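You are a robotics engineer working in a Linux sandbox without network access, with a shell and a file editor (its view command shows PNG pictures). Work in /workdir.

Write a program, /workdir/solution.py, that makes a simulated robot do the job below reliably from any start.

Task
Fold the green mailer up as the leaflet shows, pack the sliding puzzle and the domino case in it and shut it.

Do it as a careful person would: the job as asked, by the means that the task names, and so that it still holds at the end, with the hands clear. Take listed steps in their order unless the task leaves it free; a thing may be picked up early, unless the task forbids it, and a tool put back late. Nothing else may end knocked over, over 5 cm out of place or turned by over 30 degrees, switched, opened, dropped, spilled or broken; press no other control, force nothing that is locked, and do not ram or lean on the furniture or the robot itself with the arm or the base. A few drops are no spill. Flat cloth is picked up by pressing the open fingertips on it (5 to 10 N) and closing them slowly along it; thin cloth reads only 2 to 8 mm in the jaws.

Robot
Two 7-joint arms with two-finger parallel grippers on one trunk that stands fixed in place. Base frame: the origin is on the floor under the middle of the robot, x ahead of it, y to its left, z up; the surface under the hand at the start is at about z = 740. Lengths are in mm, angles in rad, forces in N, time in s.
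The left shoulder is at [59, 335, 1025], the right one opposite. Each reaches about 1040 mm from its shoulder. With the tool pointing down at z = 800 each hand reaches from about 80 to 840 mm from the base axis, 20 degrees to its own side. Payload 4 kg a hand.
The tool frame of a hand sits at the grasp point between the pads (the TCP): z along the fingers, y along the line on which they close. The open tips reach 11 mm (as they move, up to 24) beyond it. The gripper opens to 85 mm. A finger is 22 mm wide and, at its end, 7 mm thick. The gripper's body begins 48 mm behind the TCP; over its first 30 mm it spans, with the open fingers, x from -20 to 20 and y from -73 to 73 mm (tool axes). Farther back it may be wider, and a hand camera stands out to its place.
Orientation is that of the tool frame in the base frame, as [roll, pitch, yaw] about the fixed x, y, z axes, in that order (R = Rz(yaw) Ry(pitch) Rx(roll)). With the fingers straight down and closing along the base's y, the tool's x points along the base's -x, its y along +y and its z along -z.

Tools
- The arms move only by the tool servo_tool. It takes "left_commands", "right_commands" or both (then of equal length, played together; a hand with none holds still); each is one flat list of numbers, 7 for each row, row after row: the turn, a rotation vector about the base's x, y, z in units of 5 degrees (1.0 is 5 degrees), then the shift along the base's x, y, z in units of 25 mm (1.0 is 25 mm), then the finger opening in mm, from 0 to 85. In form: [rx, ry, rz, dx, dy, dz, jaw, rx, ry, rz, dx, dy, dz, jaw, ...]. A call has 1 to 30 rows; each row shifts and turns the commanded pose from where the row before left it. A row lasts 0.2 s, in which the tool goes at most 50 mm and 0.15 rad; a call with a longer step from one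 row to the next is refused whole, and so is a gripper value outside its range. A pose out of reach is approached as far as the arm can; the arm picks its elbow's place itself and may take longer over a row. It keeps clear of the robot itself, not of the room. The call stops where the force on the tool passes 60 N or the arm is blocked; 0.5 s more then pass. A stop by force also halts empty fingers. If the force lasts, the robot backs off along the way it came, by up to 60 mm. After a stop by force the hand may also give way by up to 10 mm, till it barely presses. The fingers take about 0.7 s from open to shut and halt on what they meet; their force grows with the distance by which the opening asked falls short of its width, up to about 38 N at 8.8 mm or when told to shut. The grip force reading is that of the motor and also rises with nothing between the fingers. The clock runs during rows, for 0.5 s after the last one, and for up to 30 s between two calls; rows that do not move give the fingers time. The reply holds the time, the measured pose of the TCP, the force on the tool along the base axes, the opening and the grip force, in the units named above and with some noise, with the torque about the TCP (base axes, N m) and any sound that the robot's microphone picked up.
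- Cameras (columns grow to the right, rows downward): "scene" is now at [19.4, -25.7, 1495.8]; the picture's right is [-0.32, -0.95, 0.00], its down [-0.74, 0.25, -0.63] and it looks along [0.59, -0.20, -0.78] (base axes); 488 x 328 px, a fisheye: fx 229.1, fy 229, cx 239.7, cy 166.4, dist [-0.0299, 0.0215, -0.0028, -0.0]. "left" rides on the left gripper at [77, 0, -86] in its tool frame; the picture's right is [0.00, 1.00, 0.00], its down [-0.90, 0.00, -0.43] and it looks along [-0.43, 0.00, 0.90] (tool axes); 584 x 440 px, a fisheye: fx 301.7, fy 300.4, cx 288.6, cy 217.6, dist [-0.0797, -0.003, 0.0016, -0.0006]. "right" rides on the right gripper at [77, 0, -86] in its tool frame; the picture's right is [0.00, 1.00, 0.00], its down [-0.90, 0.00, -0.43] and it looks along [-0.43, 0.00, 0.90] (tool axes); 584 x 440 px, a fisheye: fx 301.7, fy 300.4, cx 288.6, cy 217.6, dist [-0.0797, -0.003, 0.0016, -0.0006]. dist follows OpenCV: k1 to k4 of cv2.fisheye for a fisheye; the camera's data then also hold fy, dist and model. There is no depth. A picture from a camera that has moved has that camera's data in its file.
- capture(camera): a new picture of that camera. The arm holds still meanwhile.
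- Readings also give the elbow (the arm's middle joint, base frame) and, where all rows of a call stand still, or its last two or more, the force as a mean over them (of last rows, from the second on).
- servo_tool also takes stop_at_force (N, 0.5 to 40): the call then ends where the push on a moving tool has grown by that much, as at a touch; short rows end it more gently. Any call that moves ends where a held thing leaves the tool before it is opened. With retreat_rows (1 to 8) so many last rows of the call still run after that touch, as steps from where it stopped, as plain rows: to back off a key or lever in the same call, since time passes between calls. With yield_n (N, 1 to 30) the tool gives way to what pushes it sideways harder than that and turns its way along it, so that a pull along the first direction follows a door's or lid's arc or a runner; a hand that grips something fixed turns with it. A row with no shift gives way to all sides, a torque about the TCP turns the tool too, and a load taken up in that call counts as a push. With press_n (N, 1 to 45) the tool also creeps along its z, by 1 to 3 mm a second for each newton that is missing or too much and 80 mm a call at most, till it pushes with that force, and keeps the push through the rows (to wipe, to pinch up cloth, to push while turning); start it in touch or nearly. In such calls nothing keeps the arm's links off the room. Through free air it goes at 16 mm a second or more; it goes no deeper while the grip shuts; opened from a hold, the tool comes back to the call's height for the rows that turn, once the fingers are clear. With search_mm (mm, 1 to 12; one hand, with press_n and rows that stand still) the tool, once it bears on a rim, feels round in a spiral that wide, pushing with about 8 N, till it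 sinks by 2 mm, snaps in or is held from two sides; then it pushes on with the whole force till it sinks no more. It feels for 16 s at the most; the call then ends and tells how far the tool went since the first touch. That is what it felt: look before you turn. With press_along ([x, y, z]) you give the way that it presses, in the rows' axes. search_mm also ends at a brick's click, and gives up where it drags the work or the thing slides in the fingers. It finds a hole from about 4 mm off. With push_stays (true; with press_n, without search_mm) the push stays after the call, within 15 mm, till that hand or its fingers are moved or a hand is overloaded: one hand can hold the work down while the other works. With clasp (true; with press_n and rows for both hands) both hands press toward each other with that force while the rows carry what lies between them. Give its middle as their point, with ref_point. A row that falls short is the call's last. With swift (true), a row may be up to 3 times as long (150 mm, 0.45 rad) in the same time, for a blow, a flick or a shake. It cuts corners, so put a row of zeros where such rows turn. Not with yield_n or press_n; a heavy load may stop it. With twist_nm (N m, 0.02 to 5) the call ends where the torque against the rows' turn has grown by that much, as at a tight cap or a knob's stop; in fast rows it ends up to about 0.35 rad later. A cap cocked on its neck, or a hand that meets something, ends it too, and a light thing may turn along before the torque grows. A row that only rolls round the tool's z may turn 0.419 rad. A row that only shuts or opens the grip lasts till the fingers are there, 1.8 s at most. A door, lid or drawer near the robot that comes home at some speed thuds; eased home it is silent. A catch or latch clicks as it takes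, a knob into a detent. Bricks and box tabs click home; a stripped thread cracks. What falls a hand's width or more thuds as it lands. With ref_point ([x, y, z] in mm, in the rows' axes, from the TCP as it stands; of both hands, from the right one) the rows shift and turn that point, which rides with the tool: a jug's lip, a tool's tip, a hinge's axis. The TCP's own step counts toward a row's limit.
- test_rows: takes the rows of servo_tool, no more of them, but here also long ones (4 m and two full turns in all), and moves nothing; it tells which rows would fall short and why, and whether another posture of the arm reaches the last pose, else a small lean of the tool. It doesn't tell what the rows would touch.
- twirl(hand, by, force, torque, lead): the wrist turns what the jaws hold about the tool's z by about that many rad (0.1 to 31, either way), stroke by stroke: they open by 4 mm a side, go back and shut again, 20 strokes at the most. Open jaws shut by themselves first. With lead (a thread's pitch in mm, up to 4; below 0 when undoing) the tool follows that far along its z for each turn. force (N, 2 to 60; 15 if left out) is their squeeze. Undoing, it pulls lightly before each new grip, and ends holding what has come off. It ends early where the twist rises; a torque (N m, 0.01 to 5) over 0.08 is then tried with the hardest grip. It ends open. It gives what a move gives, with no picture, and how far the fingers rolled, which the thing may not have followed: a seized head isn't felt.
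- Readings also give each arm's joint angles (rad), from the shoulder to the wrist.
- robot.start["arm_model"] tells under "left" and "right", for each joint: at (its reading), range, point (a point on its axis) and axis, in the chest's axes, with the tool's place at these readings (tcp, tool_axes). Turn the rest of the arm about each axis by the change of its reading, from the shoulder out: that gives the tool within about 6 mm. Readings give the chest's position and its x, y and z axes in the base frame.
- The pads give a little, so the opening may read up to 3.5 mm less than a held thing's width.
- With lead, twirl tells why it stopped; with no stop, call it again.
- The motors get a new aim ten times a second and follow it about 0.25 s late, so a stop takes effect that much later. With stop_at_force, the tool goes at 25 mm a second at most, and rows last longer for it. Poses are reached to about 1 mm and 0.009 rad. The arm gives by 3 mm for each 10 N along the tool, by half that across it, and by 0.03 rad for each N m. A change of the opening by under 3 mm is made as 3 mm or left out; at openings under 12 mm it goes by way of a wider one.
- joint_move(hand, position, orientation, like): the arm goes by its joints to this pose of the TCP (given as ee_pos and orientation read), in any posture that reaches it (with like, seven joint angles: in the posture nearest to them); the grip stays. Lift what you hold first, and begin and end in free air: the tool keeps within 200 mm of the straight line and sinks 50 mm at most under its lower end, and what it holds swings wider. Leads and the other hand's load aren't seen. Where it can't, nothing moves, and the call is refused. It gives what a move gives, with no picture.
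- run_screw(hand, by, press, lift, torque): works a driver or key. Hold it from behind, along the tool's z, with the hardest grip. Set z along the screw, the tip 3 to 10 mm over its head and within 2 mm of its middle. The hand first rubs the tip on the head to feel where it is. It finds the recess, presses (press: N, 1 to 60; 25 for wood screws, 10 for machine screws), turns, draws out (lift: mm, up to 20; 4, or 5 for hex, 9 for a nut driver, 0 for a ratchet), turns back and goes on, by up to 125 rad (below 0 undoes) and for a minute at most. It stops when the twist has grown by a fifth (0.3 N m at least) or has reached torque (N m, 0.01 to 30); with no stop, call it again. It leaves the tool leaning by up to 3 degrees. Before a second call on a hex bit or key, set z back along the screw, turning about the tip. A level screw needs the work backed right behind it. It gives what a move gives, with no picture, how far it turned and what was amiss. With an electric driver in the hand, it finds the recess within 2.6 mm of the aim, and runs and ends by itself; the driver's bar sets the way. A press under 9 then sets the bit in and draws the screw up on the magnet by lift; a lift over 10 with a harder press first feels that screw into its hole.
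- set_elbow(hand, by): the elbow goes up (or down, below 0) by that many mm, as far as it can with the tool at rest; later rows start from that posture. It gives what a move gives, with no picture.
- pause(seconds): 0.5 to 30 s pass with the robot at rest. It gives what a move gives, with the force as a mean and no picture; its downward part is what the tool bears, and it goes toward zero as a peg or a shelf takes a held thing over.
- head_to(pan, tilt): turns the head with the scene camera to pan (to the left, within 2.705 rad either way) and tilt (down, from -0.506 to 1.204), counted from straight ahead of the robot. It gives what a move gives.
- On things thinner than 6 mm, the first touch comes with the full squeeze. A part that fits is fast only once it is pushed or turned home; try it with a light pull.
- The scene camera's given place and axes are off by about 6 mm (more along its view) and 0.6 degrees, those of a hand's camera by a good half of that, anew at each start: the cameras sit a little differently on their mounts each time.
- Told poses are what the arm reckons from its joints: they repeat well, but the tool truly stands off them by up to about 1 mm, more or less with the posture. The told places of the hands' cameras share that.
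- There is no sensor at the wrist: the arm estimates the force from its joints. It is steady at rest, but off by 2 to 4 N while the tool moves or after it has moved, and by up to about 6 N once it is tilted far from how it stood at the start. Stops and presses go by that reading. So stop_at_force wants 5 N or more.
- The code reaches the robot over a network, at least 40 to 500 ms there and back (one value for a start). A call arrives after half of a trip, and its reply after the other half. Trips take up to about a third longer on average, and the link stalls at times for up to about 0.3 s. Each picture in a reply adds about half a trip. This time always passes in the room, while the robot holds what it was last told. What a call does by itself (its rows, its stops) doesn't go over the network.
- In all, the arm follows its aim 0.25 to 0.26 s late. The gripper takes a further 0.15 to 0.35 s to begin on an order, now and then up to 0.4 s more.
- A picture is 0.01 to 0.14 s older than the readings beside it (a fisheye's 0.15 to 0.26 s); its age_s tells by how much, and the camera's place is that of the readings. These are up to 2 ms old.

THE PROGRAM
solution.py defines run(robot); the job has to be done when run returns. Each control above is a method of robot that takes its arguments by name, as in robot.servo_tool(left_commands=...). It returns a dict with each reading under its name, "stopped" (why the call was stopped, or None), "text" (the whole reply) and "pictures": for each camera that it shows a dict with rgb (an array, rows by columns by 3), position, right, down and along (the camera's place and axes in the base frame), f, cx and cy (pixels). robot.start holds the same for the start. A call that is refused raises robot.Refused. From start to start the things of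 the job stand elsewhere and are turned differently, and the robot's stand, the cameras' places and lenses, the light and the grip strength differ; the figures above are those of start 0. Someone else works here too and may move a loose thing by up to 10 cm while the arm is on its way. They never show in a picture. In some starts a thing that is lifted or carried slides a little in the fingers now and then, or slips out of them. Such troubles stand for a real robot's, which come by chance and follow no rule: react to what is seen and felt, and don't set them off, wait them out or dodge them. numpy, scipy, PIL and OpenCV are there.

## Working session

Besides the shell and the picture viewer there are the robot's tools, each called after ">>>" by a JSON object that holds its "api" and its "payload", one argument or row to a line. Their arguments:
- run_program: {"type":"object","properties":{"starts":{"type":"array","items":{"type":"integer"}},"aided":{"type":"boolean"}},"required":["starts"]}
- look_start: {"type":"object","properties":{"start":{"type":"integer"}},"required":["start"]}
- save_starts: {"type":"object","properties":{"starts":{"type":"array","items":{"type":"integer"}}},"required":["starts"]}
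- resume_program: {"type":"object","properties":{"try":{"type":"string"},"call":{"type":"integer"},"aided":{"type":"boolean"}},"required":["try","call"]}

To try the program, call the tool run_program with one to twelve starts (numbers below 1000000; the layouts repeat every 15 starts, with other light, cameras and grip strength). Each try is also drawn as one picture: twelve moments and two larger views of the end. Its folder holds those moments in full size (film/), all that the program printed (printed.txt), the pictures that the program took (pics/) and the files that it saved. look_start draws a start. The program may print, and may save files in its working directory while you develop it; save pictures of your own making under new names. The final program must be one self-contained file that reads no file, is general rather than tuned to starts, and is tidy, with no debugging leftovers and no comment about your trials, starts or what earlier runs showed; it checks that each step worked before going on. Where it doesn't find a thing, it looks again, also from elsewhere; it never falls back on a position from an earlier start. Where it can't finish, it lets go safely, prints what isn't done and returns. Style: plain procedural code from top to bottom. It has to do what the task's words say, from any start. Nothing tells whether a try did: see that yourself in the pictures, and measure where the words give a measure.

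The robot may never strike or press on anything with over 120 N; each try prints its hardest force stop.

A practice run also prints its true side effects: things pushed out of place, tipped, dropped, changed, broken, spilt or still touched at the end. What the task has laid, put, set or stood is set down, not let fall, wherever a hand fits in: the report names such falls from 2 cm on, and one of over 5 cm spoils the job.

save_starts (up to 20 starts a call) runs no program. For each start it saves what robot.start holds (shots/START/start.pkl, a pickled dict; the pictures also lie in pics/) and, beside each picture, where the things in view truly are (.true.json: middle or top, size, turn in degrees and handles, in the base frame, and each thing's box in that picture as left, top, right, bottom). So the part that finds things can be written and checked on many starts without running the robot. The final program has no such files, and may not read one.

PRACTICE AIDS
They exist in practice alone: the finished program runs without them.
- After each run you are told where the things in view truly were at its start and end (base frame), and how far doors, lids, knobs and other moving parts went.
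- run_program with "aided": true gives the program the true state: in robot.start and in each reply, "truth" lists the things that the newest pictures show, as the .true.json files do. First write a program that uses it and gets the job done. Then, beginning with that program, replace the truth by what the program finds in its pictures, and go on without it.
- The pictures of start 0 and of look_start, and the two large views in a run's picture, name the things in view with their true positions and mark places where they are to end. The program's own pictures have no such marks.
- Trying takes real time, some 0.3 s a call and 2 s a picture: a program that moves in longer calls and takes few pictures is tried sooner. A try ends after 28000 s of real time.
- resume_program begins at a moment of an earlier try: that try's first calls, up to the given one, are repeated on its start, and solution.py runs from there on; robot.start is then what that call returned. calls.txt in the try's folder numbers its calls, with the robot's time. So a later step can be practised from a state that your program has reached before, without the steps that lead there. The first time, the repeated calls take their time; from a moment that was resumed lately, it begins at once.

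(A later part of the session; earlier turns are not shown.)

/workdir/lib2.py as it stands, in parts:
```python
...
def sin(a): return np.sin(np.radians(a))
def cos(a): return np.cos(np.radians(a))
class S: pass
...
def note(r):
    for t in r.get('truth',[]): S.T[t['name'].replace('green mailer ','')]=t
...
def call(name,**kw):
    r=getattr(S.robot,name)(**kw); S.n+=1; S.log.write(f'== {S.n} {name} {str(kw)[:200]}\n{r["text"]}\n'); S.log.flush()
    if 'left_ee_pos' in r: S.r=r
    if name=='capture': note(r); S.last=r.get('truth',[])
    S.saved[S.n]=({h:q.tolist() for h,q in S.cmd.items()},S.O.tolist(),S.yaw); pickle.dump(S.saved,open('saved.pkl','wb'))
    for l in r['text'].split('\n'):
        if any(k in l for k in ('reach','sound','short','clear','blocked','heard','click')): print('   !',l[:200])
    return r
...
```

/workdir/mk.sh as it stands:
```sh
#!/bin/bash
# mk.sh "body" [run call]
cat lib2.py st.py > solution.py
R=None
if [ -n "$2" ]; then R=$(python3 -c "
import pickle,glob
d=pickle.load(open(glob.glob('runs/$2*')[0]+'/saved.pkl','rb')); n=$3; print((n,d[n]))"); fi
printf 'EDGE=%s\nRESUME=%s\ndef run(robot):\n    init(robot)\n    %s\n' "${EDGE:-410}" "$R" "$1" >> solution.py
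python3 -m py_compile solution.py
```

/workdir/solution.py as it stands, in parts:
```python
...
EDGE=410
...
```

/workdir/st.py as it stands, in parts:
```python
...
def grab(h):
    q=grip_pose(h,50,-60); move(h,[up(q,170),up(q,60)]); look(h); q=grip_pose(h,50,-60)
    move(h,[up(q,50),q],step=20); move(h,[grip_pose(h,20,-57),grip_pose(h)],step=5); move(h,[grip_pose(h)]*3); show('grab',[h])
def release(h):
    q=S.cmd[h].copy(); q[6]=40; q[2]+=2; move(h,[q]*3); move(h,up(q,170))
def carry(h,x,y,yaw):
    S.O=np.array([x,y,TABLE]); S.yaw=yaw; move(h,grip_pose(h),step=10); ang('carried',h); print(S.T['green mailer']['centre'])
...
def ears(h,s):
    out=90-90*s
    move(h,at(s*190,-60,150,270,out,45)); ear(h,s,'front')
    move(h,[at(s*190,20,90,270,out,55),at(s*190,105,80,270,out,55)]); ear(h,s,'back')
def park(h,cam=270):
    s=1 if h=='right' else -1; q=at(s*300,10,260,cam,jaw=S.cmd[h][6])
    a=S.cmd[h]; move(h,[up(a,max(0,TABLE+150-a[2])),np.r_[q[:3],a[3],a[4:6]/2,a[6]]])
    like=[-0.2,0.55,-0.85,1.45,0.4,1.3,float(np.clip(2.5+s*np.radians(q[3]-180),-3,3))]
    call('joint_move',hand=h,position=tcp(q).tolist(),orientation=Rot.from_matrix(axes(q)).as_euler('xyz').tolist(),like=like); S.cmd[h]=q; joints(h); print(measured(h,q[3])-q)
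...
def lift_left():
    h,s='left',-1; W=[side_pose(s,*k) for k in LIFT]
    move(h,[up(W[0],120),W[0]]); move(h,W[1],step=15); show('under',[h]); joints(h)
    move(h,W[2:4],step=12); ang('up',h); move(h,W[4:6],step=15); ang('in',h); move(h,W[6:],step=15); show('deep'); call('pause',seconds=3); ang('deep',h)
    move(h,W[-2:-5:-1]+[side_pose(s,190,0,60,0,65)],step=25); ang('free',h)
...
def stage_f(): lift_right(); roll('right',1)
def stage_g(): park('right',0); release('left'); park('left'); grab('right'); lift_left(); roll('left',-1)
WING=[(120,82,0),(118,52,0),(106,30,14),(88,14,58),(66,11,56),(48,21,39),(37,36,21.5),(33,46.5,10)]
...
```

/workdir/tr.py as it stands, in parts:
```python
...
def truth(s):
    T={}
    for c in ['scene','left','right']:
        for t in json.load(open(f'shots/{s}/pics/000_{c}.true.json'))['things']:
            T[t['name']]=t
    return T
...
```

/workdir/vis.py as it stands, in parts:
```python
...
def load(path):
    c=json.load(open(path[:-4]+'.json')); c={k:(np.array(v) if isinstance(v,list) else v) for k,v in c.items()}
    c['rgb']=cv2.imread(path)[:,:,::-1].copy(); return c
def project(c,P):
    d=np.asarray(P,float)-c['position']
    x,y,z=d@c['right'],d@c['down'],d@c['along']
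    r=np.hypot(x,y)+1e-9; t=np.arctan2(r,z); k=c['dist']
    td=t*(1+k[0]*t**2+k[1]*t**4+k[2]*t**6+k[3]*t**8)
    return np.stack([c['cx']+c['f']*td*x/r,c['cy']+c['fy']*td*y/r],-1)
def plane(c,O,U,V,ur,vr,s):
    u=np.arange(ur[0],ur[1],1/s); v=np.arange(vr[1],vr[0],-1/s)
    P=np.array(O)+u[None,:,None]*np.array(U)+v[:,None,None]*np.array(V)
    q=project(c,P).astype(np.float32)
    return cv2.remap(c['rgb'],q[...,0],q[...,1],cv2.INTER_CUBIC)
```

View /workdir/v/m.png

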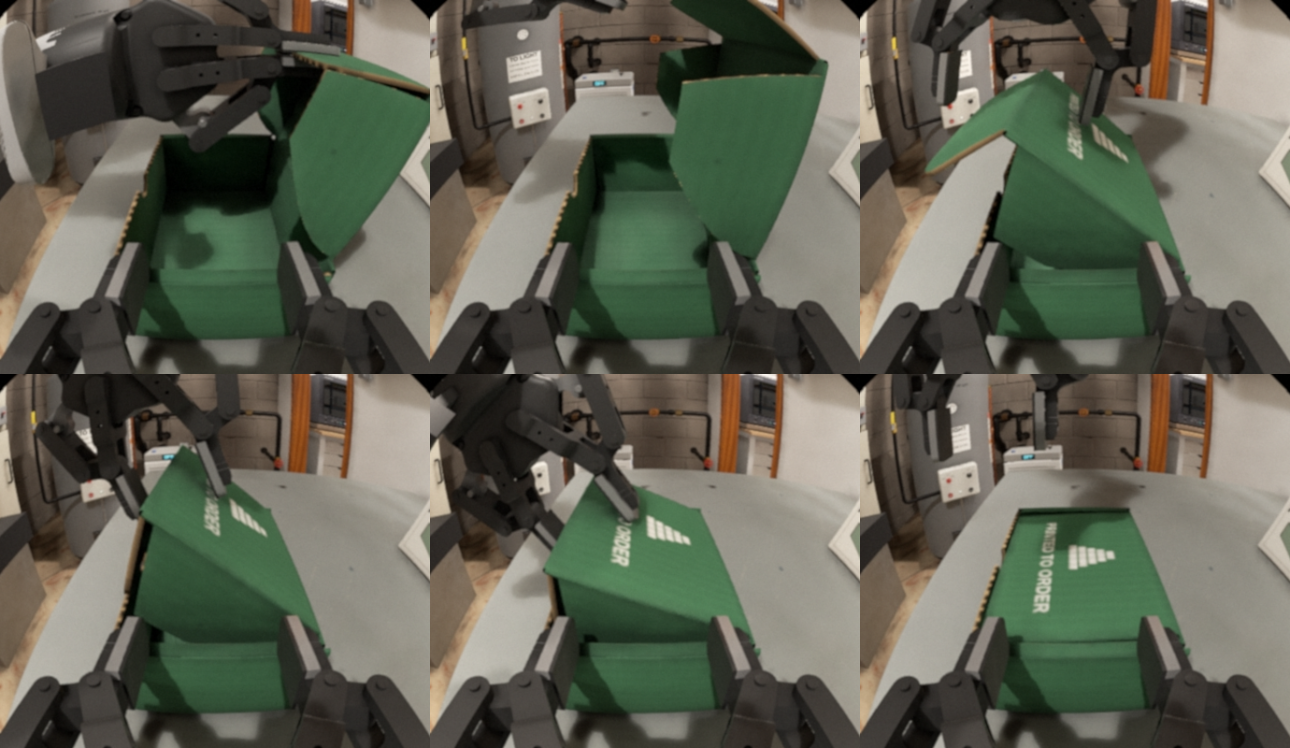

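```bash
cd /workdir && cat tr.py vis.py geo.py && python3 - <<'E'
from tr import truth
import numpy as np
for s in range(15):
    T=truth(s)
    T={t['name']:t for t in T} if isinstance(T,list) else T
    o=f'{s:2d} '
    for n in ('green mailer','order board','sliding puzzle','domino case'):
        t=T.get(n)
        if t is None: o+=f'{n} none | '; continue
        c=t['centre']; o+=f"{c[0]:.0f},{c[1]:.0f} y{t['yaw']:.0f} {t.get('size')} "
        if n[0] in 'sd': o+=f"d={np.hypot(c[0]-59,c[1]+335):.0f}"
        o+=' | '
    print(o)
E
```

```text
import json,sys,numpy as np,pickle
def truth(s):
    T={}
    for c in ['scene','left','right']:
        for t in json.load(open(f'shots/{s}/pics/000_{c}.true.json'))['things']:
            T[t['name']]=t
    return T
if __name__=='__main__':
  for s in range(15):
    T=truth(s)
    d=pickle.load(open(f'shots/{s}/start.pkl','rb'))
    print(s,[(k[:6],T[k]['centre'],T[k]['size'],T[k]['yaw']) for k in ['green mailer','sliding puzzle','domino case'] if k in T], T['green mailer inside']['size'],d['chest position'])
  names=set()
  for s in range(15): names|=set(truth(s))
  print(names)
  for s in [0,1,2]:
    T=truth(s); m=T['green mailer']; a=np.radians(m['yaw']); R=np.array([[np.cos(a),-np.sin(a)],[np.sin(a),np.cos(a)]]); c=np.array(m['centre'][:2])
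    for k,t in T.items():
        if 'pivot' in t:
            f=lambda p: np.round(R.T@(np.array(p[:2])-c),1)
            print(s,k,'piv',f(t['pivot']),t['pivot'][2],'cen',f(t['centre']),'h',[f(h) for h in t.get('handles',[])],'ax',np.round(R.T@np.array(t['axis'][:2]),2),t['shut_open'])
import numpy as np, cv2, json
def load(path):
    c=json.load(open(path[:-4]+'.json')); c={k:(np.array(v) if isinstance(v,list) else v) for k,v in c.items()}
    c['rgb']=cv2.imread(path)[:,:,::-1].copy(); return c
def project(c,P):
    d=np.asarray(P,float)-c['position']
    x,y,z=d@c['right'],d@c['down'],d@c['along']
    r=np.hypot(x,y)+1e-9; t=np.arctan2(r,z); k=c['dist']
    td=t*(1+k[0]*t**2+k[1]*t**4+k[2]*t**6+k[3]*t**8)
    return np.stack([c['cx']+c['f']*td*x/r,c['cy']+c['fy']*td*y/r],-1)
def plane(c,O,U,V,ur,vr,s):
    u=np.arange(ur[0],ur[1],1/s); v=np.arange(vr[1],vr[0],-1/s)
    P=np.array(O)+u[None,:,None]*np.array(U)+v[:,None,None]*np.array(V)
    q=project(c,P).astype(np.float32)
    return cv2.remap(c['rgb'],q[...,0],q[...,1],cv2.INTER_CUBIC)
import numpy as np
from scipy.spatial.transform import Rotation as Rot
def _mirror(poly): return [(-u,v) for u,v in poly][::-1]
def _sym(half): return half+_mirror(half)
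PANELS={'base':(None,(0,0),(1,0),_sym([(88.2,-54.6),(88.2,54.6)])),
 'front wall':('base',(0,-54.6),(-1,0),_sym([(0,-106),(7,-109),(10,-116.5),(85,-116.5),(85,-54.6)])),
 'back wall':('base',(0,54.6),(1,0),_sym([(85,54.6),(85,118.3)])),
 'lid':('back wall',(0,118.3),(1,0),_sym([(77,118.3),(77,223)])),
 'tuck flap':('lid',(0,223),(1,0),_sym([(71.5,223),(71.5,261),(66,274),(53,280)]))}
for side,s in (('right',1),('left',-1)):
    m=(lambda p:p) if s>0 else _mirror
    for name,parent,u,poly in (
      ('front ear','front wall',85,[(85,-114.5),(112,-113),(135,-99),(135,-60),(132,-57),(85,-57)]),
      ('back ear','back wall',85,[(85,57),(132,57),(135,60),(135,99),(112,113),(85,115)]),
      ('outer wall','base',88.2,[(88.2,-55.3),(151.4,-55.3),(151.4,55.3),(88.2,55.3)]),
      ('wall top',side+' outer wall',151.4,[(151.4,-52),(158,-52),(158,52),(151.4,52)]),
      ('inner wall',side+' wall top',158,[(158,-52),(220,-48),(220,48),(158,52)]),
      ('lid wing','lid',77,[(77,120),(92,123),(107,133),(120,148),(131,165),(131,198),(77,216)])):
        PANELS[side+' '+name]=(parent,(s*u,0),(0,-s),m(poly))
def placed(name,ang):
    """(R,t): flat coords (u,v,0) -> box frame"""
    parent,o,ax,_=PANELS[name]
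    if parent is None: return np.eye(3),np.array([0,0,1.3])
    R,t=placed(parent,ang); o=np.array([*o,0.]); Q=Rot.from_rotvec(np.radians(ang.get(name,0))*np.array([*ax,0.])).as_matrix()
    return R@Q, t+R@(o-Q@o)
def ext(w): return np.sqrt(57.5**2-(37-(85.4-w)/2)**2)-33.2
def _prism(poly,x0,x1,d):
    import cv2
    poly=np.array(poly,float); pts=[]
    for a,b in zip(poly,np.roll(poly,-1,0)):
        n=int(np.linalg.norm(b-a)/d)+1; pts+=list(a+(b-a)*np.arange(n)[:,None]/n)
    pts=np.array(pts); xs=np.linspace(x0,x1,int((x1-x0)/d)+2)
    out=[np.c_[np.full(len(pts),x),pts] for x in xs]
    lo,hi=poly.min(0),poly.max(0); g=np.array([(y,h) for y in np.arange(lo[0],hi[0],d) for h in np.arange(lo[1],hi[1],d) if cv2.pointPolygonTest(poly.astype(np.float32),(float(y),float(h)),False)>0]).reshape(-1,2)
    out+=[np.c_[np.full(len(g),x),g] for x in (x0,x1)]
    return np.vstack(out)
_C={}
def gripper(w,d=2.0):
    key=(round(w),d)
    if key in _C: return _C[key]
    y,h=round(w)/2,-ext(round(w)); k=w/85
    def bar(a,b,t):
        a,b=np.array(a),np.array(b); n=(b-a)[::-1]*[1,-1]; n=n/np.linalg.norm(n)*t/2; return [a+n,b+n,b-n,a-n]
    e=(56+6*k,66+24*k)
    parts=[('pad',[(y,h),(y+4.5,h),(y+6.5,h+2),(y+6.5,h+38),(y,h+38)],-11,11),
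           ('fol',[(y+6.5,h+7),(y+12,h+7),(y+14,h+41),(y+6.5,h+41)],-9,9),
           ('knu',[(y+1,h+40),(y+14,h+41),(y+28,h+46),(y+31,h+55),(y+2,h+58)],-13.5,13.5),
           ('lnk',bar((y+7.5,h+49),(13,77),12),-17.5,17.5),('cpl',bar((y+25,h+51),e,14),-13,13),('drv',bar((31,83),e,14),-10,10)]
    G={n:_prism(p,a,b,d) for n,p,a,b in parts}; G={n:np.vstack([P,P*[1,-1,1]]) for n,P in G.items()}
    G['palm']=_prism([(-22,48),(22,48),(40,75),(38,100),(-38,100),(-40,75)],-20,20,d)
    t,z=np.meshgrid(np.linspace(0,6.28,int(230/d)),np.arange(92,330,d)); G['body']=np.c_[37*np.cos(t).ravel(),37*np.sin(t).ravel(),z.ravel()]
    G['box']=_prism([(-18,77),(18,77),(18,126),(-18,126)],-56,-32,d)
    G['cam']=_prism([(-20,80),(20,80),(20,118),(-20,118)],60,97,d)
    G['mod']=_prism([(-45,125),(45,125),(45,192),(-45,192)],37,80,d)
    _C[key]={n:P*[1,1,-1] for n,P in G.items()}; return _C[key]
def inside(poly,q):
    poly=np.array(poly,float); a=poly[None]; b=np.roll(poly,-1,0)[None]; x,y=q[:,:1],q[:,1:2]
    with np.errstate(all='ignore'):
        return (((a[...,1]>y)!=(b[...,1]>y))&(x<a[...,0]+(y-a[...,1])*(b[...,0]-a[...,0])/(b[...,1]-a[...,1]))).sum(1)%2==1
def panel_pts(name,d):
    if (name,d) not in _C:
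        poly=np.array(PANELS[name][3]); lo,hi=poly.min(0),poly.max(0)
        g=np.stack(np.meshgrid(np.arange(lo[0]+.01,hi[0],d),np.arange(lo[1]+.01,hi[1],d)),-1).reshape(-1,2); g=g[inside(poly,g)]
        _C[name,d]=np.c_[g,np.zeros(len(g))]
    return _C[name,d]
def box_pts(ang,d=2.0):
    out={}
    for n in PANELS:
        R,t=placed(n,ang); out[n]=panel_pts(n,d)@R.T+t
    return out
def clearance(ang,hands,lim=6):
    """hands: {name:(tcp,R,w)} in box frame; lists near pairs"""
    from scipy.spatial import cKDTree
    B=box_pts(ang); names=list(B); lab=np.concatenate([[i]*len(B[n]) for i,n in enumerate(names)]); T=cKDTree(np.vstack(list(B.values()))); out=[]; HP={}
    for h,(p,R,w) in hands.items():
        G={n:P@R.T+p for n,P in gripper(w).items()}; HP[h]=np.vstack(list(G.values()))
        for n,P in G.items():
            d,i=T.query(P,distance_upper_bound=lim+1.3); ok=np.isfinite(d)
            for l in set(lab[i[ok]]): out.append(f"{h[0]}.{n}-{''.join(x[0] for x in names[l].split())}:{d[ok][lab[i[ok]]==l].min()-1.3:.0f}")
            if P[:,2].min()<lim and n!='pad': out.append(f'{h[0]}.{n}-table:{P[:,2].min():.0f}')
    if len(HP)==2:
        a,b=HP.values(); d=cKDTree(a).query(b[::3],distance_upper_bound=25)[0].min()
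        if d<25: out.append(f'hands:{d:.0f}')
    return ' '.join(out)
def render(ang,hands,views=((270,0),(0,0),(300,35)),k=1.3,size=(480,330),centre=(0,20,90),box=None):
    import cv2
    P=[];C=[]
    for i,(n,X) in enumerate(box_pts(ang,0.7).items()):
        if box is not None: X=X@box[0].T+box[1]
        P.append(X); C.append(np.tile(cv2.cvtColor(np.uint8([[[(i*37)%180,150,220]]]),cv2.COLOR_HSV2BGR)[0,0],(len(X),1)))
    for h,(p,R,w) in hands.items():
        for j,(n,X) in enumerate(gripper(w,1.0).items()):
            P.append(X@R.T+p); g=40+(j*37)%110; C.append(np.tile([g+(40 if h=='left' else 0),g,g+(40 if h=='right' else 0)],(len(X),1)))
    P=np.vstack(P)-centre; C=np.vstack(C).astype(np.uint8); out=[]
    for az,el in views:
        a,e=np.radians([az,el]); n=np.array([np.cos(a)*np.cos(e),np.sin(a)*np.cos(e),np.sin(e)]); r=np.array([-np.sin(a),np.cos(a),0]); u=np.cross(n,r)
        o=np.argsort(P@n); x=(P@r*k+size[0]/2).astype(int)[o]; y=(size[1]/2-P@u*k).astype(int)[o]; ok=(x>=0)&(x<size[0]-1)&(y>=0)&(y<size[1]-1)
        im=np.full((size[1],size[0],3),255,np.uint8); x,y,c=x[ok],y[ok],C[o][ok]
        xx=np.stack([x,x+1,x,x+1],1).ravel(); yy=np.stack([y,y,y+1,y+1],1).ravel(); im[yy,xx]=np.repeat(c,4,0); im[:,-1]=0; im[-1]=0; out.append(im)
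    return np.hstack(out)
 0 533,84 y-123 [176.0, 109.0, 3.0]  | 540,-253 y166 [85.0, 200.0, 5.0]  | 554,-200 y170 [56.0, 56.0, 18.0] d=513 | 528,-302 y163 [42.0, 84.0, 18.0] d=470 | 
 1 618,292 y-48 [176.0, 109.0, 3.0]  | 606,-97 y-101 [85.0, 200.0, 5.0]  | 552,-87 y-97 [56.0, 56.0, 18.0] d=552 | 655,-106 y-104 [42.0, 84.0, 18.0] d=638 | 
 2 534,79 y-69 [176.0, 109.0, 3.0]  | 533,-295 y-155 [85.0, 200.0, 5.0]  | 510,-245 y-151 [56.0, 56.0, 18.0] d=460 | 554,-340 y-158 [42.0, 84.0, 18.0] d=495 | 
 3 529,142 y-67 [176.0, 109.0, 3.0]  | 527,-202 y155 [85.0, 200.0, 5.0]  | 551,-152 y159 [56.0, 56.0, 18.0] d=525 | 505,-247 y152 [42.0, 84.0, 18.0] d=455 | 
 4 556,120 y-83 [176.0, 109.0, 3.0]  | 529,-215 y-118 [85.0, 200.0, 5.0]  | 480,-189 y-114 [56.0, 56.0, 18.0] d=446 | 573,-239 y-121 [42.0, 84.0, 18.0] d=523 | 
 5 559,70 y-116 [176.0, 109.0, 3.0]  | 556,-266 y85 [85.0, 200.0, 5.0]  | 611,-271 y89 [56.0, 56.0, 18.0] d=556 | 506,-262 y82 [42.0, 84.0, 18.0] d=453 | 
 6 618,194 y-84 [176.0, 109.0, 3.0]  | 589,-202 y-162 [85.0, 200.0, 5.0]  | 571,-150 y-158 [56.0, 56.0, 18.0] d=544 | 604,-250 y-165 [42.0, 84.0, 18.0] d=552 | 
 7 541,113 y-112 [176.0, 109.0, 3.0]  | 570,-165 y109 [85.0, 200.0, 5.0]  | 622,-147 y113 [56.0, 56.0, 18.0] d=594 | 523,-182 y106 [42.0, 84.0, 18.0] d=489 | 
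 8 595,27 y-83 [176.0, 109.0, 3.0]  | 633,-319 y164 [85.0, 200.0, 5.0]  | 648,-266 y168 [56.0, 56.0, 18.0] d=593 | 620,-367 y161 [42.0, 84.0, 18.0] d=562 | 
 9 612,146 y-85 [176.0, 109.0, 3.0]  | order board none | 639,-201 y-71 [56.0, 56.0, 18.0] d=595 | 740,-174 y-78 [42.0, 84.0, 18.0] d=700 | 
10 570,78 y-84 [176.0, 109.0, 3.0]  | 699,-270 y-93 [85.0, 200.0, 5.0]  | 645,-267 y-89 [56.0, 56.0, 18.0] d=590 | 749,-273 y-96 [42.0, 84.0, 18.0] d=693 | 
11 519,85 y-102 [176.0, 109.0, 3.0]  | 679,-185 y8 [85.0, 200.0, 5.0]  | 687,-239 y12 [56.0, 56.0, 18.0] d=635 | 672,-135 y5 [42.0, 84.0, 18.0] d=645 | 
12 545,236 y-81 [176.0, 109.0, 3.0]  | order board none | 526,-179 y21 [56.0, 56.0, 18.0] d=492 | 495,-79 y14 [42.0, 84.0, 18.0] d=506 | 
13 593,260 y-105 [176.0, 109.0, 3.0]  | order board none | 735,-13 y-144 [56.0, 56.0, 18.0] d=749 | 790,-102 y-151 [42.0, 84.0, 18.0] d=767 | 
14 592,217 y-112 [176.0, 109.0, 3.0]  | 639,-108 y154 [85.0, 200.0, 5.0]  | 663,-59 y158 [56.0, 56.0, 18.0] d=664 | 617,-153 y151 [42.0, 84.0, 18.0] d=587 | 
```

```bash
cd /workdir && python3 -c "
import cv2,numpy as np
ims=[cv2.resize(cv2.imread(f'shots/{s}/pics/000_scene.png'),(400,269),interpolation=cv2.INTER_AREA) for s in range(15)]
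for s,i in enumerate(ims): cv2.putText(i,str(s),(2,20),0,0.7,(0,255,255),2)
ims.append(ims[0]*0)
cv2.imwrite('v/m.png',np.vstack([np.hstack(ims[i:i+4]) for i in range(0,16,4)]))
ims=[cv2.resize(cv2.imread(f'shots/{s}/pics/000_left.png'),(400,301),interpolation=cv2.INTER_AREA) for s in range(15)]
for s,i in enumerate(ims): cv2.putText(i,str(s),(2,20),0,0.7,(0,255,255),2)
ims.append(ims[0]*0)
cv2.imwrite('v/m2.png',np.vstack([np.hstack(ims[i:i+4]) for i in range(0,16,4)]))
"; cat shots/4/pics/000_left.json; python3 -c "
import pickle
for s in range(15):
    d=pickle.load(open(f'/workdir/shots/{s}/start.pkl','rb')); print(s,d['left_ee_pos'],d['left_orientation'],d['right_ee_pos'],d['chest position'],d['head pan, tilt'] if 'head pan, tilt' in d else '')
print(d.keys(), d['pictures']['left'].keys())"
```

```text
{"position": [437.4, 175.5, 1095.8], "right": [-0.0011, 1.0, 0.0023], "down": [0.9021, 0.0, 0.4315], "along": [0.4315, 0.0026, -0.9021], "f": 301.7, "cx": 288.6, "cy": 217.6, "fy": 300.4, "dist": [-0.0797, -0.003, 0.0016, -0.0006], "model": "fisheye", "age_s": 0.18}0 [500.3, 210.3, 1017.2] [3.14, -0.002, -3.141] [495.1, -224.4, 1009.7] [-0.1, 0.2, 1025.0] [-0.328, 0.892]
1 [450.1, 304.4, 1081.4] [-3.14, 0.002, -3.14] [525.7, -136.1, 1020.1] [0.1, -0.0, 1024.8] [0.684, 1.201]
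2 [433.3, 153.8, 1056.2] [3.142, 0.0, -3.14] [480.0, -255.7, 1078.5] [-0.2, -0.2, 1024.9] [-0.056, 0.977]
3 [491.6, 232.1, 1044.9] [-3.142, 0.0, -3.141] [508.8, -190.2, 1035.0] [-0.2, 0.1, 1024.8] [-0.23, 0.84]
4 [514.2, 175.3, 1009.6] [3.142, 0.0, 3.141] [509.4, -188.7, 1008.5] [0.0, 0.1, 1024.7] [0.403, 0.785]
5 [519.6, 158.6, 1016.8] [-3.142, 0.0, 3.141] [519.0, -351.6, 982.0] [0.1, -0.1, 1024.8] [-0.525, 0.653]
6 [421.9, 183.0, 1069.0] [3.141, 0.0, -3.14] [429.3, -164.8, 1069.5] [-0.1, -0.2, 1024.7] [0.265, 0.759]
7 [422.6, 181.5, 1067.0] [3.142, 0.0, -3.141] [508.5, -191.7, 1006.3] [0.1, -0.1, 1024.6] [-0.112, 0.998]
8 [534.5, 94.6, 1019.4] [-3.14, 0.0, -3.14] [476.2, -262.1, 1048.2] [-0.0, -0.2, 1024.8] [0.133, 0.75]
9 [491.8, 230.8, 979.0] [-3.14, 0.0, -3.14] [418.7, -190.1, 1074.3] [-0.1, -0.0, 1024.8] [0.187, 0.939]
10 [523.7, 145.7, 977.4] [3.142, 0.002, -3.141] [529.1, -260.6, 984.8] [0.0, 0.1, 1024.8] [0.122, 0.567]
11 [496.6, 220.5, 1064.3] [-3.14, 0.002, 3.142] [466.3, -279.4, 1024.7] [-0.0, 0.0, 1024.7] [-0.543, 1.201]
12 [502.3, 317.5, 980.6] [3.14, 0.0, -3.141] [455.7, -593.2, 1033.0] [-0.1, 0.0, 1024.7] [0.178, 1.201]
13 [503.5, 374.1, 1007.4] [3.14, 0.0, 3.142] [461.5, -582.3, 1022.4] [0.2, 0.1, 1024.7] [0.415, 0.963]
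14 [534.1, 329.1, 1008.3] [-3.141, 0.002, -3.138] [511.1, -183.3, 982.9] [-0.0, 0.0, 1024.8] [0.59, 0.981]
dict_keys(['stopped', 'text', 't', 'left_ee_pos', 'left_orientation', 'left_ft_force', 'left_wrist_torque', 'left_opening', 'left_finger_force', 'left_joint angles', 'left_elbow', 'right_ee_pos', 'right_orientation', 'right_ft_force', 'right_wrist_torque', 'right_opening', 'right_finger_force', 'right_joint angles', 'right_elbow', 'chest position', 'chest axes', 'head pan, tilt', 'pictures', 'arm_model']) dict_keys(['position', 'right', 'down', 'along', 'f', 'cx', 'cy', 'fy', 'dist', 'model', 'age_s', 'rgb'])
```

View /workdir/v/m.png

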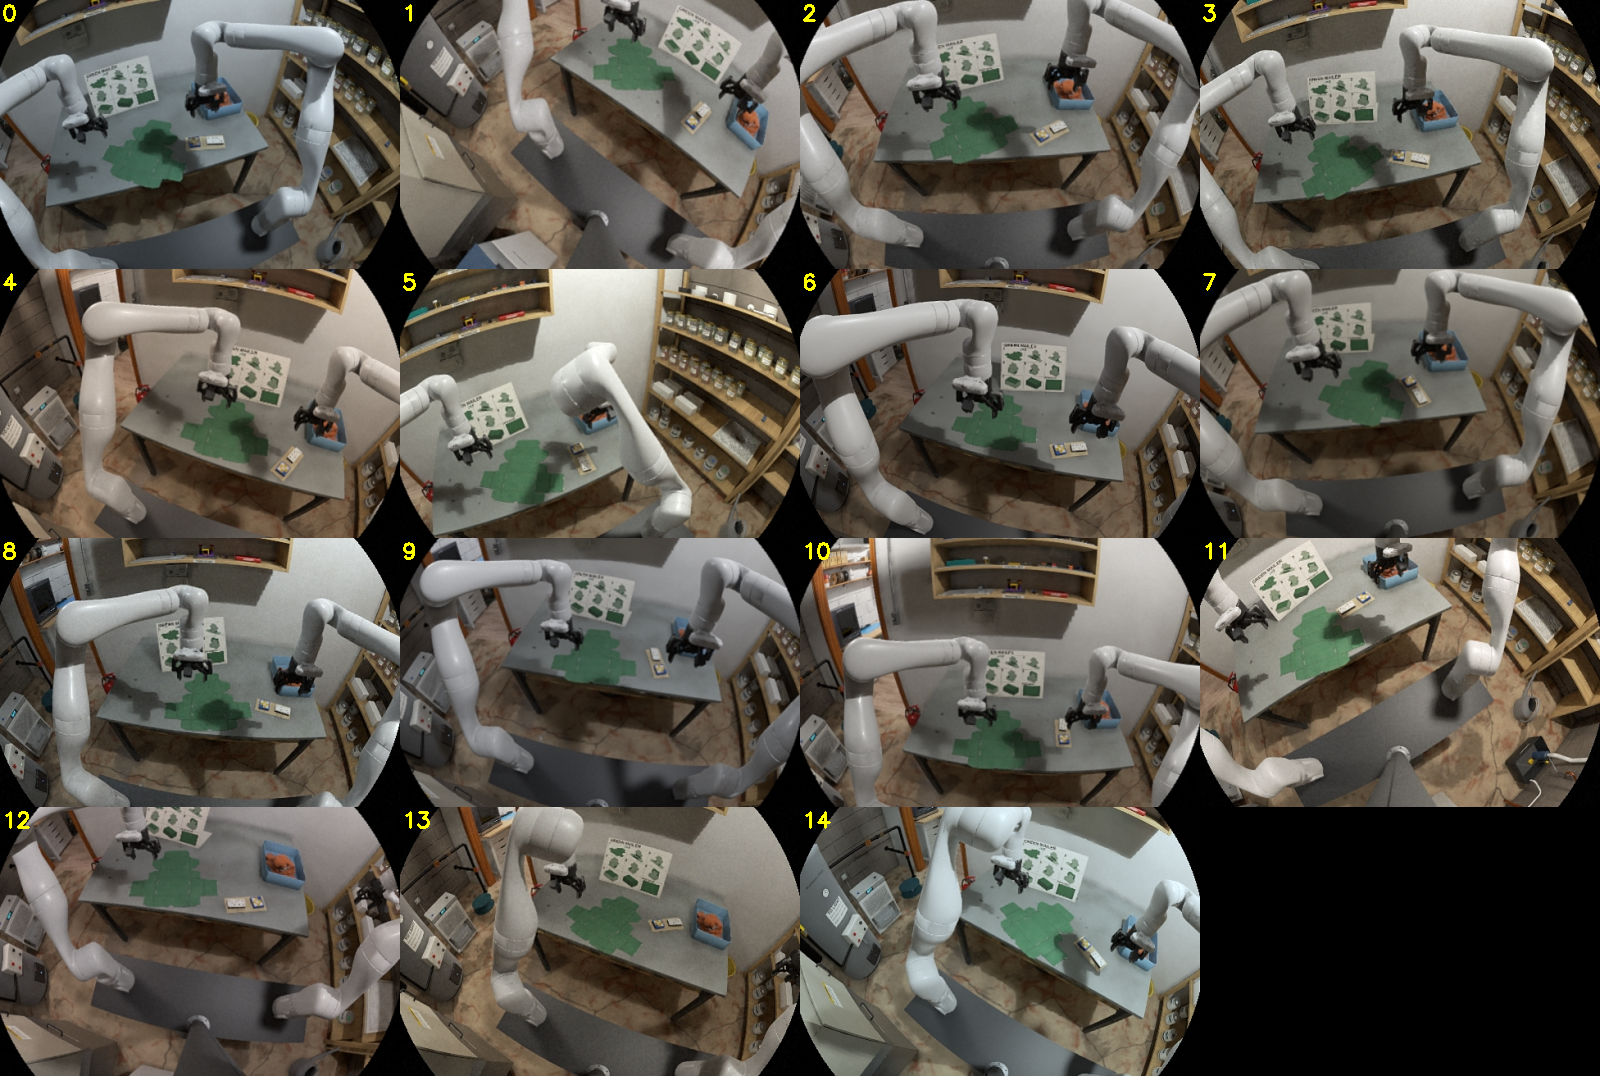

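View /workdir/v/m2.png

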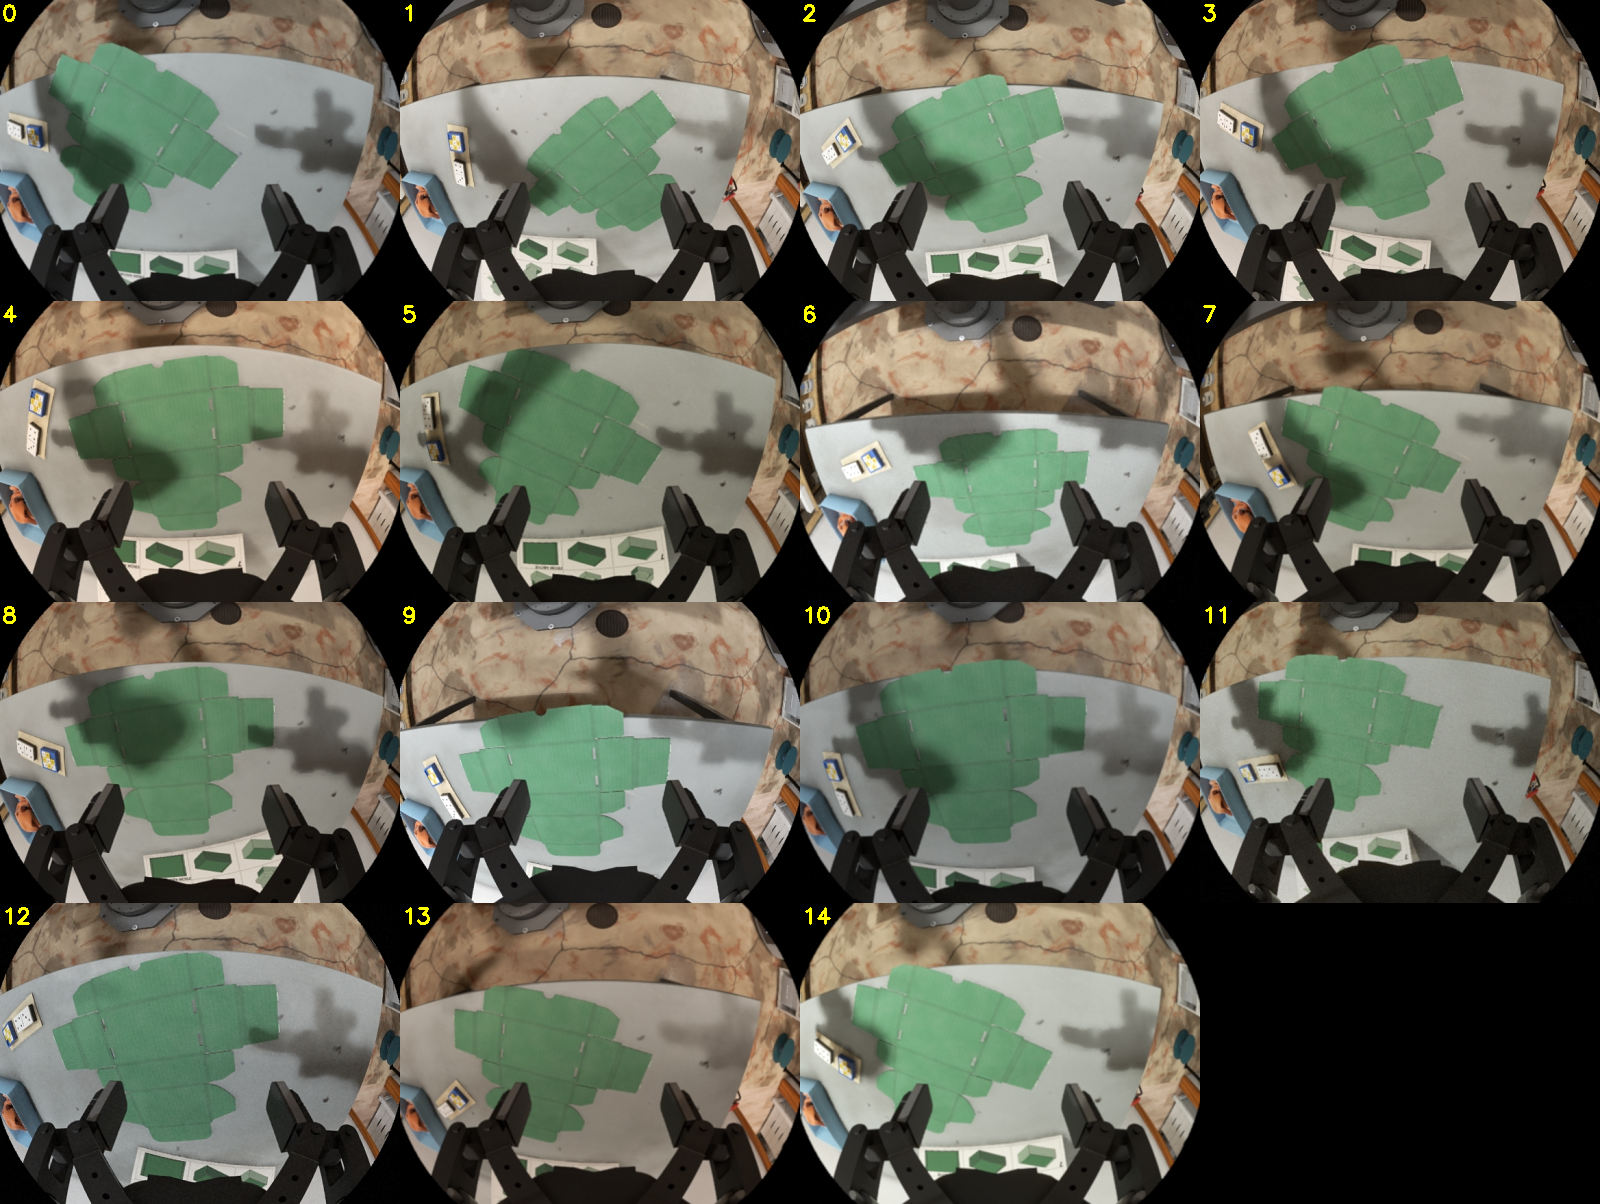

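```bash
cd /workdir && python3 - <<'E'
import pickle,numpy as np,cv2
from tr import truth
from vis import *
rows=[]
for s in range(15):
    T=truth(s); m=T['green mailer']
    d=pickle.load(open(f'shots/{s}/start.pkl','rb')); c={k:(np.array(v) if isinstance(v,list) else v) for k,v in d['pictures']['left'].items()}
    a=np.radians(m['yaw']); U=np.array([np.cos(a),np.sin(a),0]); V=np.array([-np.sin(a),np.cos(a),0]); O=np.r_[m['centre'][:2],742.6]
    def col(p):
        q=project(c,p).astype(int); return np.median(c['rgb'][q[1]-3:q[1]+4,q[0]-3:q[0]+4].reshape(-1,3),0).astype(int)
    print(s,m['centre'][2],T['domino case']['centre'][2],'green',col(O-120*U),col(O+120*U),'table',col(O-260*U),'floor',col(np.array([330,200,740.])),round(c['f'],1),c['rgb'].shape, np.round(c['dist'],3))
    im=plane(c,[0,0,740],[0,-1,0],[1,0,0],(-600,200),(330,560),0.5); rows.append(im[:,:,::-1])
rows.append(rows[0]*0)
cv2.imwrite('v/m.png',np.vstack([np.hstack(rows[i:i+4]) for i in range(0,16,4)]))
print(T['green mailer'],T['front wall'] if 'front wall' in T else T['green mailer front wall'])
E
```

```text
0 741.0 754.0 green [ 93 141 110] [102 153 121] table [154 159 159] floor [79 72 69] 301.7 (440, 584, 3) [-0.08  -0.003  0.002 -0.001]
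1 741.0 754.0 green [105 152 112] [ 81 116  86] table [192 190 182] floor [112  92  70] 301.7 (440, 584, 3) [-0.08  -0.003  0.002 -0.001]
2 741.0 754.0 green [117 169 127] [56 81 56] table [191 191 184] floor [166 146 122] 301.7 (440, 584, 3) [-0.08  -0.003  0.002 -0.001]
3 741.0 754.0 green [101 144 104] [50 69 46] table [168 164 154] floor [107 103  87] 301.7 (440, 584, 3) [-0.08  -0.003  0.002 -0.001]
4 741.0 754.0 green [104 141 100] [58 78 52] table [183 173 158] floor [47 37 28] 301.7 (440, 584, 3) [-0.08  -0.003  0.002 -0.001]
5 741.0 754.0 green [ 85 123  86] [45 66 43] table [141 140 126] floor [32 26 20] 301.7 (440, 584, 3) [-0.08  -0.003  0.002 -0.001]
6 741.0 754.0 green [122 177 136] [129 186 145] table [197 200 198] floor [122 103  81] 301.7 (440, 584, 3) [-0.08  -0.003  0.002 -0.001]
7 741.0 754.0 green [ 94 133  95] [100 142 102] table [54 52 45] floor [157 134 104] 301.7 (440, 584, 3) [-0.08  -0.003  0.002 -0.001]
8 741.0 754.0 green [ 92 133  97] [48 68 47] table [156 154 146] floor [-9223372036854775808 -9223372036854775808 -9223372036854775808] 301.7 (440, 584, 3) [-0.08  -0.003  0.002 -0.001]
9 741.0 754.0 green [110 164 129] [119 177 141] table [182 186 186] floor [114 116 119] 301.7 (440, 584, 3) [-0.08  -0.003  0.002 -0.001]
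10 741.0 754.0 green [ 82 123  94] [48 73 53] table [146 148 146] floor [19 17 15] 301.7 (440, 584, 3) [-0.08  -0.003  0.002 -0.001]
11 741.0 754.0 green [ 97 143 105] [110 155 118] table [156 160 150] floor [97 86 70] 301.7 (440, 584, 3) [-0.08  -0.003  0.002 -0.001]
12 741.0 754.0 green [ 88 131 102] [ 91 136 107] table [158 161 160] floor [48 49 48] 301.7 (440, 584, 3) [-0.08  -0.003  0.002 -0.001]
13 741.0 754.0 green [ 82 111  79] [ 95 129  93] table [135 125 114] floor [76 68 61] 301.7 (440, 584, 3) [-0.08  -0.003  0.002 -0.001]
14 741.0 754.0 green [111 163 119] [127 181 138] table [177 180 171] floor [-9223372036854775808 -9223372036854775808 -9223372036854775808] 301.7 (440, 584, 3) [-0.08  -0.003  0.002 -0.001]
{'name': 'green mailer', 'centre': [592.0, 217.0, 741.0], 'size': [176.0, 109.0, 3.0], 'yaw': -112.0, 'tilt': 0, 'foot_top_z': [740.0, 743.0], 'box': [483, 165, 553, 266]} {'name': 'green mailer front wall', 'centre': [512.0, 249.0, 741.0], 'moves': 'turns', 'axis': [0.37, 0.93, 0.0], 'pivot': [541.0, 237.0, 741.0], 'now': 0.0, 'shut_open': [90.0, 0.0], 'box': [511, 132, 567, 212]}
numpy/_core/fromnumeric.py:3860: RuntimeWarning: Mean of empty slice.
  return _methods._mean(a, axis=axis, dtype=dtype,
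numpy/_core/_methods.py:136: RuntimeWarning: invalid value encountered in divide
  ret = um.true_divide(
<stdin>:10: RuntimeWarning: invalid value encountered in cast
```

View /workdir/v/m.png

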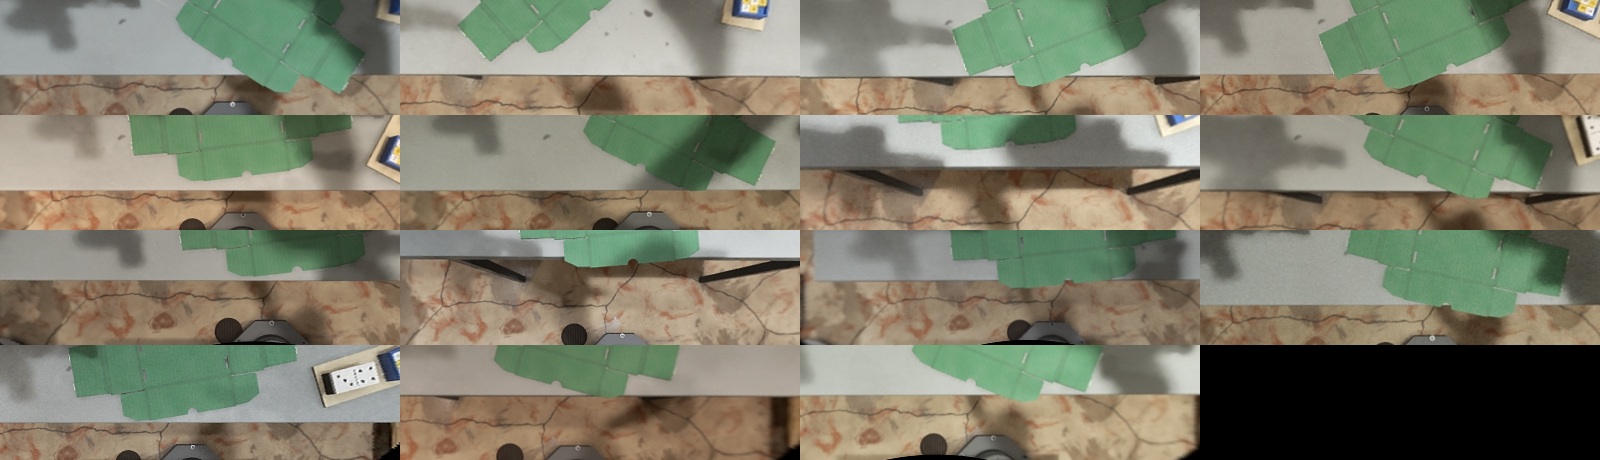

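```bash
cd /workdir && cat > edge0.py <<'E'
import pickle,numpy as np,cv2
from vis import *
for s in range(15):
    d=pickle.load(open(f'shots/{s}/start.pkl','rb')); c={k:(np.array(v) if isinstance(v,list) else v) for k,v in d['pictures']['left'].items()}
    im=plane(c,[0,0,740],[0,-1,0],[1,0,0],(-550,100),(340,600),1).astype(float)[::-1]+8
    L=np.log(im); red=L[...,0]-L[...,2]; red[L[...,1]-(L[...,0]+L[...,2])/2>0.15]=np.nan
    p=np.nanmedian(red,1); k=np.r_[np.ones(8),-np.ones(8)]/8; sc=np.correlate(p,k,'valid'); i=np.nanargmax(sc); print(s,341+i+7.5,round(sc[i],2),c['position'][0],end=' | ')
E
python3 edge0.py; sed -n 1,40p runs/026_start4/printed.txt | cut -c1-200; cat runs/029_start4/printed.txt | cut -c1-200 | head -60; grep -n "def stage_e" -A3 st.py
```

```text
0 410.5 0.26 424.0 | 1 409.5 0.27 373.2 | 2 406.5 0.27 356.4 | 3 411.5 0.27 414.4 | 4 409.5 0.3 437.4 | 5 409.5 0.29 442.6 | 6 451.5 0.31 345.1 | 7 406.5 0.31 345.5 | 8 459.5 0.28 457.8 | 9 502.5 0.25 415.0 | 10 458.5 0.26 446.7 | 11 410.5 0.26 419.5 | 12 405.5 0.28 425.5 | 13 458.5 0.29 426.7 | 14 460.5 0.27 457.4 | hold | l [-27.9  15.5   3. ] F [-4.9 -1.5 27.7] op 85.7
under | r [ -32.8 -112.4  -27.1] F [ 6.  -3.5  0.8] op 0.0
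right [1.04, 1.08, -0.33, 2.05, 2.41, 1.02, 0.05]
40 | l [-27.6  15.6   2.9] F [-4.4 -1.2 27.4] op 85.7 | r [ -28.1 -100.1   20.4] F [ 2.3 -7.3 -3.4] op 0.0
deep | l [-26.9  19.7   2.6] F [-2.5  5.5 23.6] op 86.0 | r [  8.5 -17.9  26.9] F [  4.6 -18.8   9.6] op 0.0
[10] deep fw=146 bw=84 rfe=-28 lfe=-28 lbe=-11 rbe=-13 llw=1 | box [1.3 8.1 1. ] -65.0 0
[12] free fw=87 bw=84 lbe=-11 lfe=-13 rfe=-13 llw=1 rbe=-13 | box [1.3 8.1 1. ] -65.0 0
pose [487. 202. 740.] -65.2
pose [420. 184. 740.] -66.5
   ! left hand out of reach, approached as far as the arm can: row 9 (row 9: joint 4 at its end (1 is at the shoulder); short by 24.0 mm and 0.0 rad)
left [-0.89, 1.04, -1.5, 2.53, 1.3, 1.11, 1.18]
pose [487. 202. 740.] -65.2
pose [512. 213. 740.] -87.7
hold left 1 f0 [-0.4 -1.8  3.4] e [0.2 0.3 0. ] cmd-q [-0.9  1.3 -5.9] tip-q [ 0.7  0.9 -0. ]
pose [437. 202. 740.] -87.7
hold left 1 f0 [-1.2  0.2  2.2] e [-1.8  1.4  1.2] cmd-q [ 0.2  0.5 -9. ] tip-q [ 0.7  2.6 -0.2]
right front ear | l [-17.5  -2.2   5.8] F [-0.3 -2.6 23.4] op 32.3 | r [ 51.6 -35.8  17.9] F [ 2.6  0.8 -0.1] op 0.0
[101] deep rfe=160 fw=76 bw=79 rbe=-13 lfe=-13 lbe=-11 | box [0. 0. 1.] -88.0 0
[104] free fw=76 bw=79 lfe=-13 rfe=93 lbe=-11 rbe=-13 llw=1 | box [0. 0. 1.] -88.0 0
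right back ear | l [-17.8  -2.1   5.5] F [ 0.2 -2.5 22.8] op 32.3 | r [51.5 34.9 18.9] F [ 3.6 -2.1 -2.2] op 0.0
[109] deep rbe=158 fw=76 rfe=93 bw=72 lfe=-13 lbe=-11 | box [0. 0. 1.] -88.0 0
[112] free fw=76 bw=72 rbe=92 lfe=-13 lbe=-11 rfe=93 | box [0. 1. 1.] -88.0 0
   ! stopped in row 3 (left hand): the held thing left the tool; the commanded pose is now the measured one
hold right 3 f0 [-1.3 -1.6 -0.8] e [-1.7 -0.9  1.1] cmd-q [ -2.1  -5.3 -15.8] tip-q [ 1.5 -1.1 -0.1]
left front ear | l [-51.5 -35.6  18.9] F [-0.7  0.5  1. ] op 0.0 | r [17.1 -2.7  5.9] F [ 1.6 -2.9 19.6] op 32.0
[131] deep lfe=161 fw=77 rfe=93 bw=72 rbe=92 lbe=-11 | box [0. 0. 1.] -88.0 0
[134] free fw=77 rfe=93 bw=72 rbe=92 lfe=93 lbe=-11 | box [0. 0. 1.] -88.0 0
left back ear | l [-50.7  35.7  18.1] F [-1.9  0.4  0.6] op 0.0 | r [17.1 -2.7  5.9] F [ 2.3 -3.  20.5] op 32.0
[139] deep lbe=160 fw=77 lfe=93 rfe=93 bw=75 rbe=92 llw=1 | box [0. 0. 1.] -88.0 0
[142] free fw=77 rfe=93 bw=75 rbe=92 llw=1 lbe=93 lfe=93 | box [0. 0. 1.] -88.0 0
   ! stopped in row 5 (right hand): the held thing left the tool; the commanded pose is now the measured one
[147] ears llw=1 rfe=93 rbe=92 fw=77 bw=75 lfe=93 lbe=93 | box [ 2.  -0.1  1. ] -88.0 0
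hold left 1 f0 [0.1 0.3 2. ] e [-1.7 -0.4 -1.2] cmd-q [-1.1  0.2 -9. ] tip-q [ 1.   1.1 -0.1]
under | r [132.6 -51.6 -23.9] F [ 4.7 -1.3  0.2] op 0.0
right [1.48, 1.1, 0.44, 2.36, -0.28, -0.94, 2.02]
[158] 40 fw=77 rfe=93 lfe=93 bw=75 lbe=93 row=42 rbe=91 | box [-0.8  4.   1. ] -85.0 0
deep | l [-22.6   3.1   5.5] F [-5.6  3.8 15. ] op 32.6 | r [79.4 -6.1 45.5] F [14.6 -6.8 -1.4] op 0.0
[161] deep rfe=148 fw=65 row=107 lfe=93 bw=64 lbe=92 rbe=147 | box [-12.2  20.5   1. ] -74.0 0
   ! right hand out of reach, approached as far as the arm can: row 2 (row 2: joint 4 at its end (1 is at the shoulder); short by 29.0 mm and 0.0 rad)
right [0.64, 0.89, 0.03, 2.53, 0.4, -1.22, 2.23]
97:def stage_e():
98-    park('left'); grab('right'); carry('right',EDGE+25,200,-90); ears('left',-1); park('left'); release('right'); park('right')
99-    grab('left'); ears('right',1); brace('right',1); park('right')
100-def side_pose(s,u,v,z,laz,lean):
```

```bash
cd /workdir && python3 - <<'E'
s=open('lib2.py').read()
s=s.replace("    if name=='capture': note(r); S.last=r.get('truth',[])\n","    if name=='capture':\n        note(r); S.last=r.get('truth',[]); pickle.dump((kw['camera'],r['pictures'][kw['camera']],dict(S.T),[t['name'] for t in S.last],S.O,S.yaw),open(f'cap{S.n:03d}.pkl','wb'))\n")
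open('lib2.py','w').write(s)
s=open('st.py').read()
s=s.replace("park('left'); grab('right'); carry('right',EDGE+25,200,-90); ears('left',-1); park('left'); release('right'); park('right')\n    grab('left')","park('left'); park('right',0); grab('right'); carry('right',EDGE+25,200,-90); ears('left',-1); park('left',540); release('right'); park('right')\n    grab('left')")
s=s.replace("park('right',0); release('left'); park('left'); grab('right'); lift_left()","park('right',0); release('left'); park('left'); grab('right'); lift_left()")
s+='''
def start_edge():
    global EDGE
    x=int(S.T['green mailer']['centre'][0]); EDGE={612:510,595:460,570:460,593:460,592:460}.get(x,410)
    if x==618 and S.T['green mailer']['centre'][1]<250: EDGE=460
'''
open('st.py','w').write(s)
E
./mk.sh "start_edge(); stage_a(); stage_b(); stage_c(); stage_d(); stage_e(); stage_f(); stage_g()"
```

```text
(no output)
```

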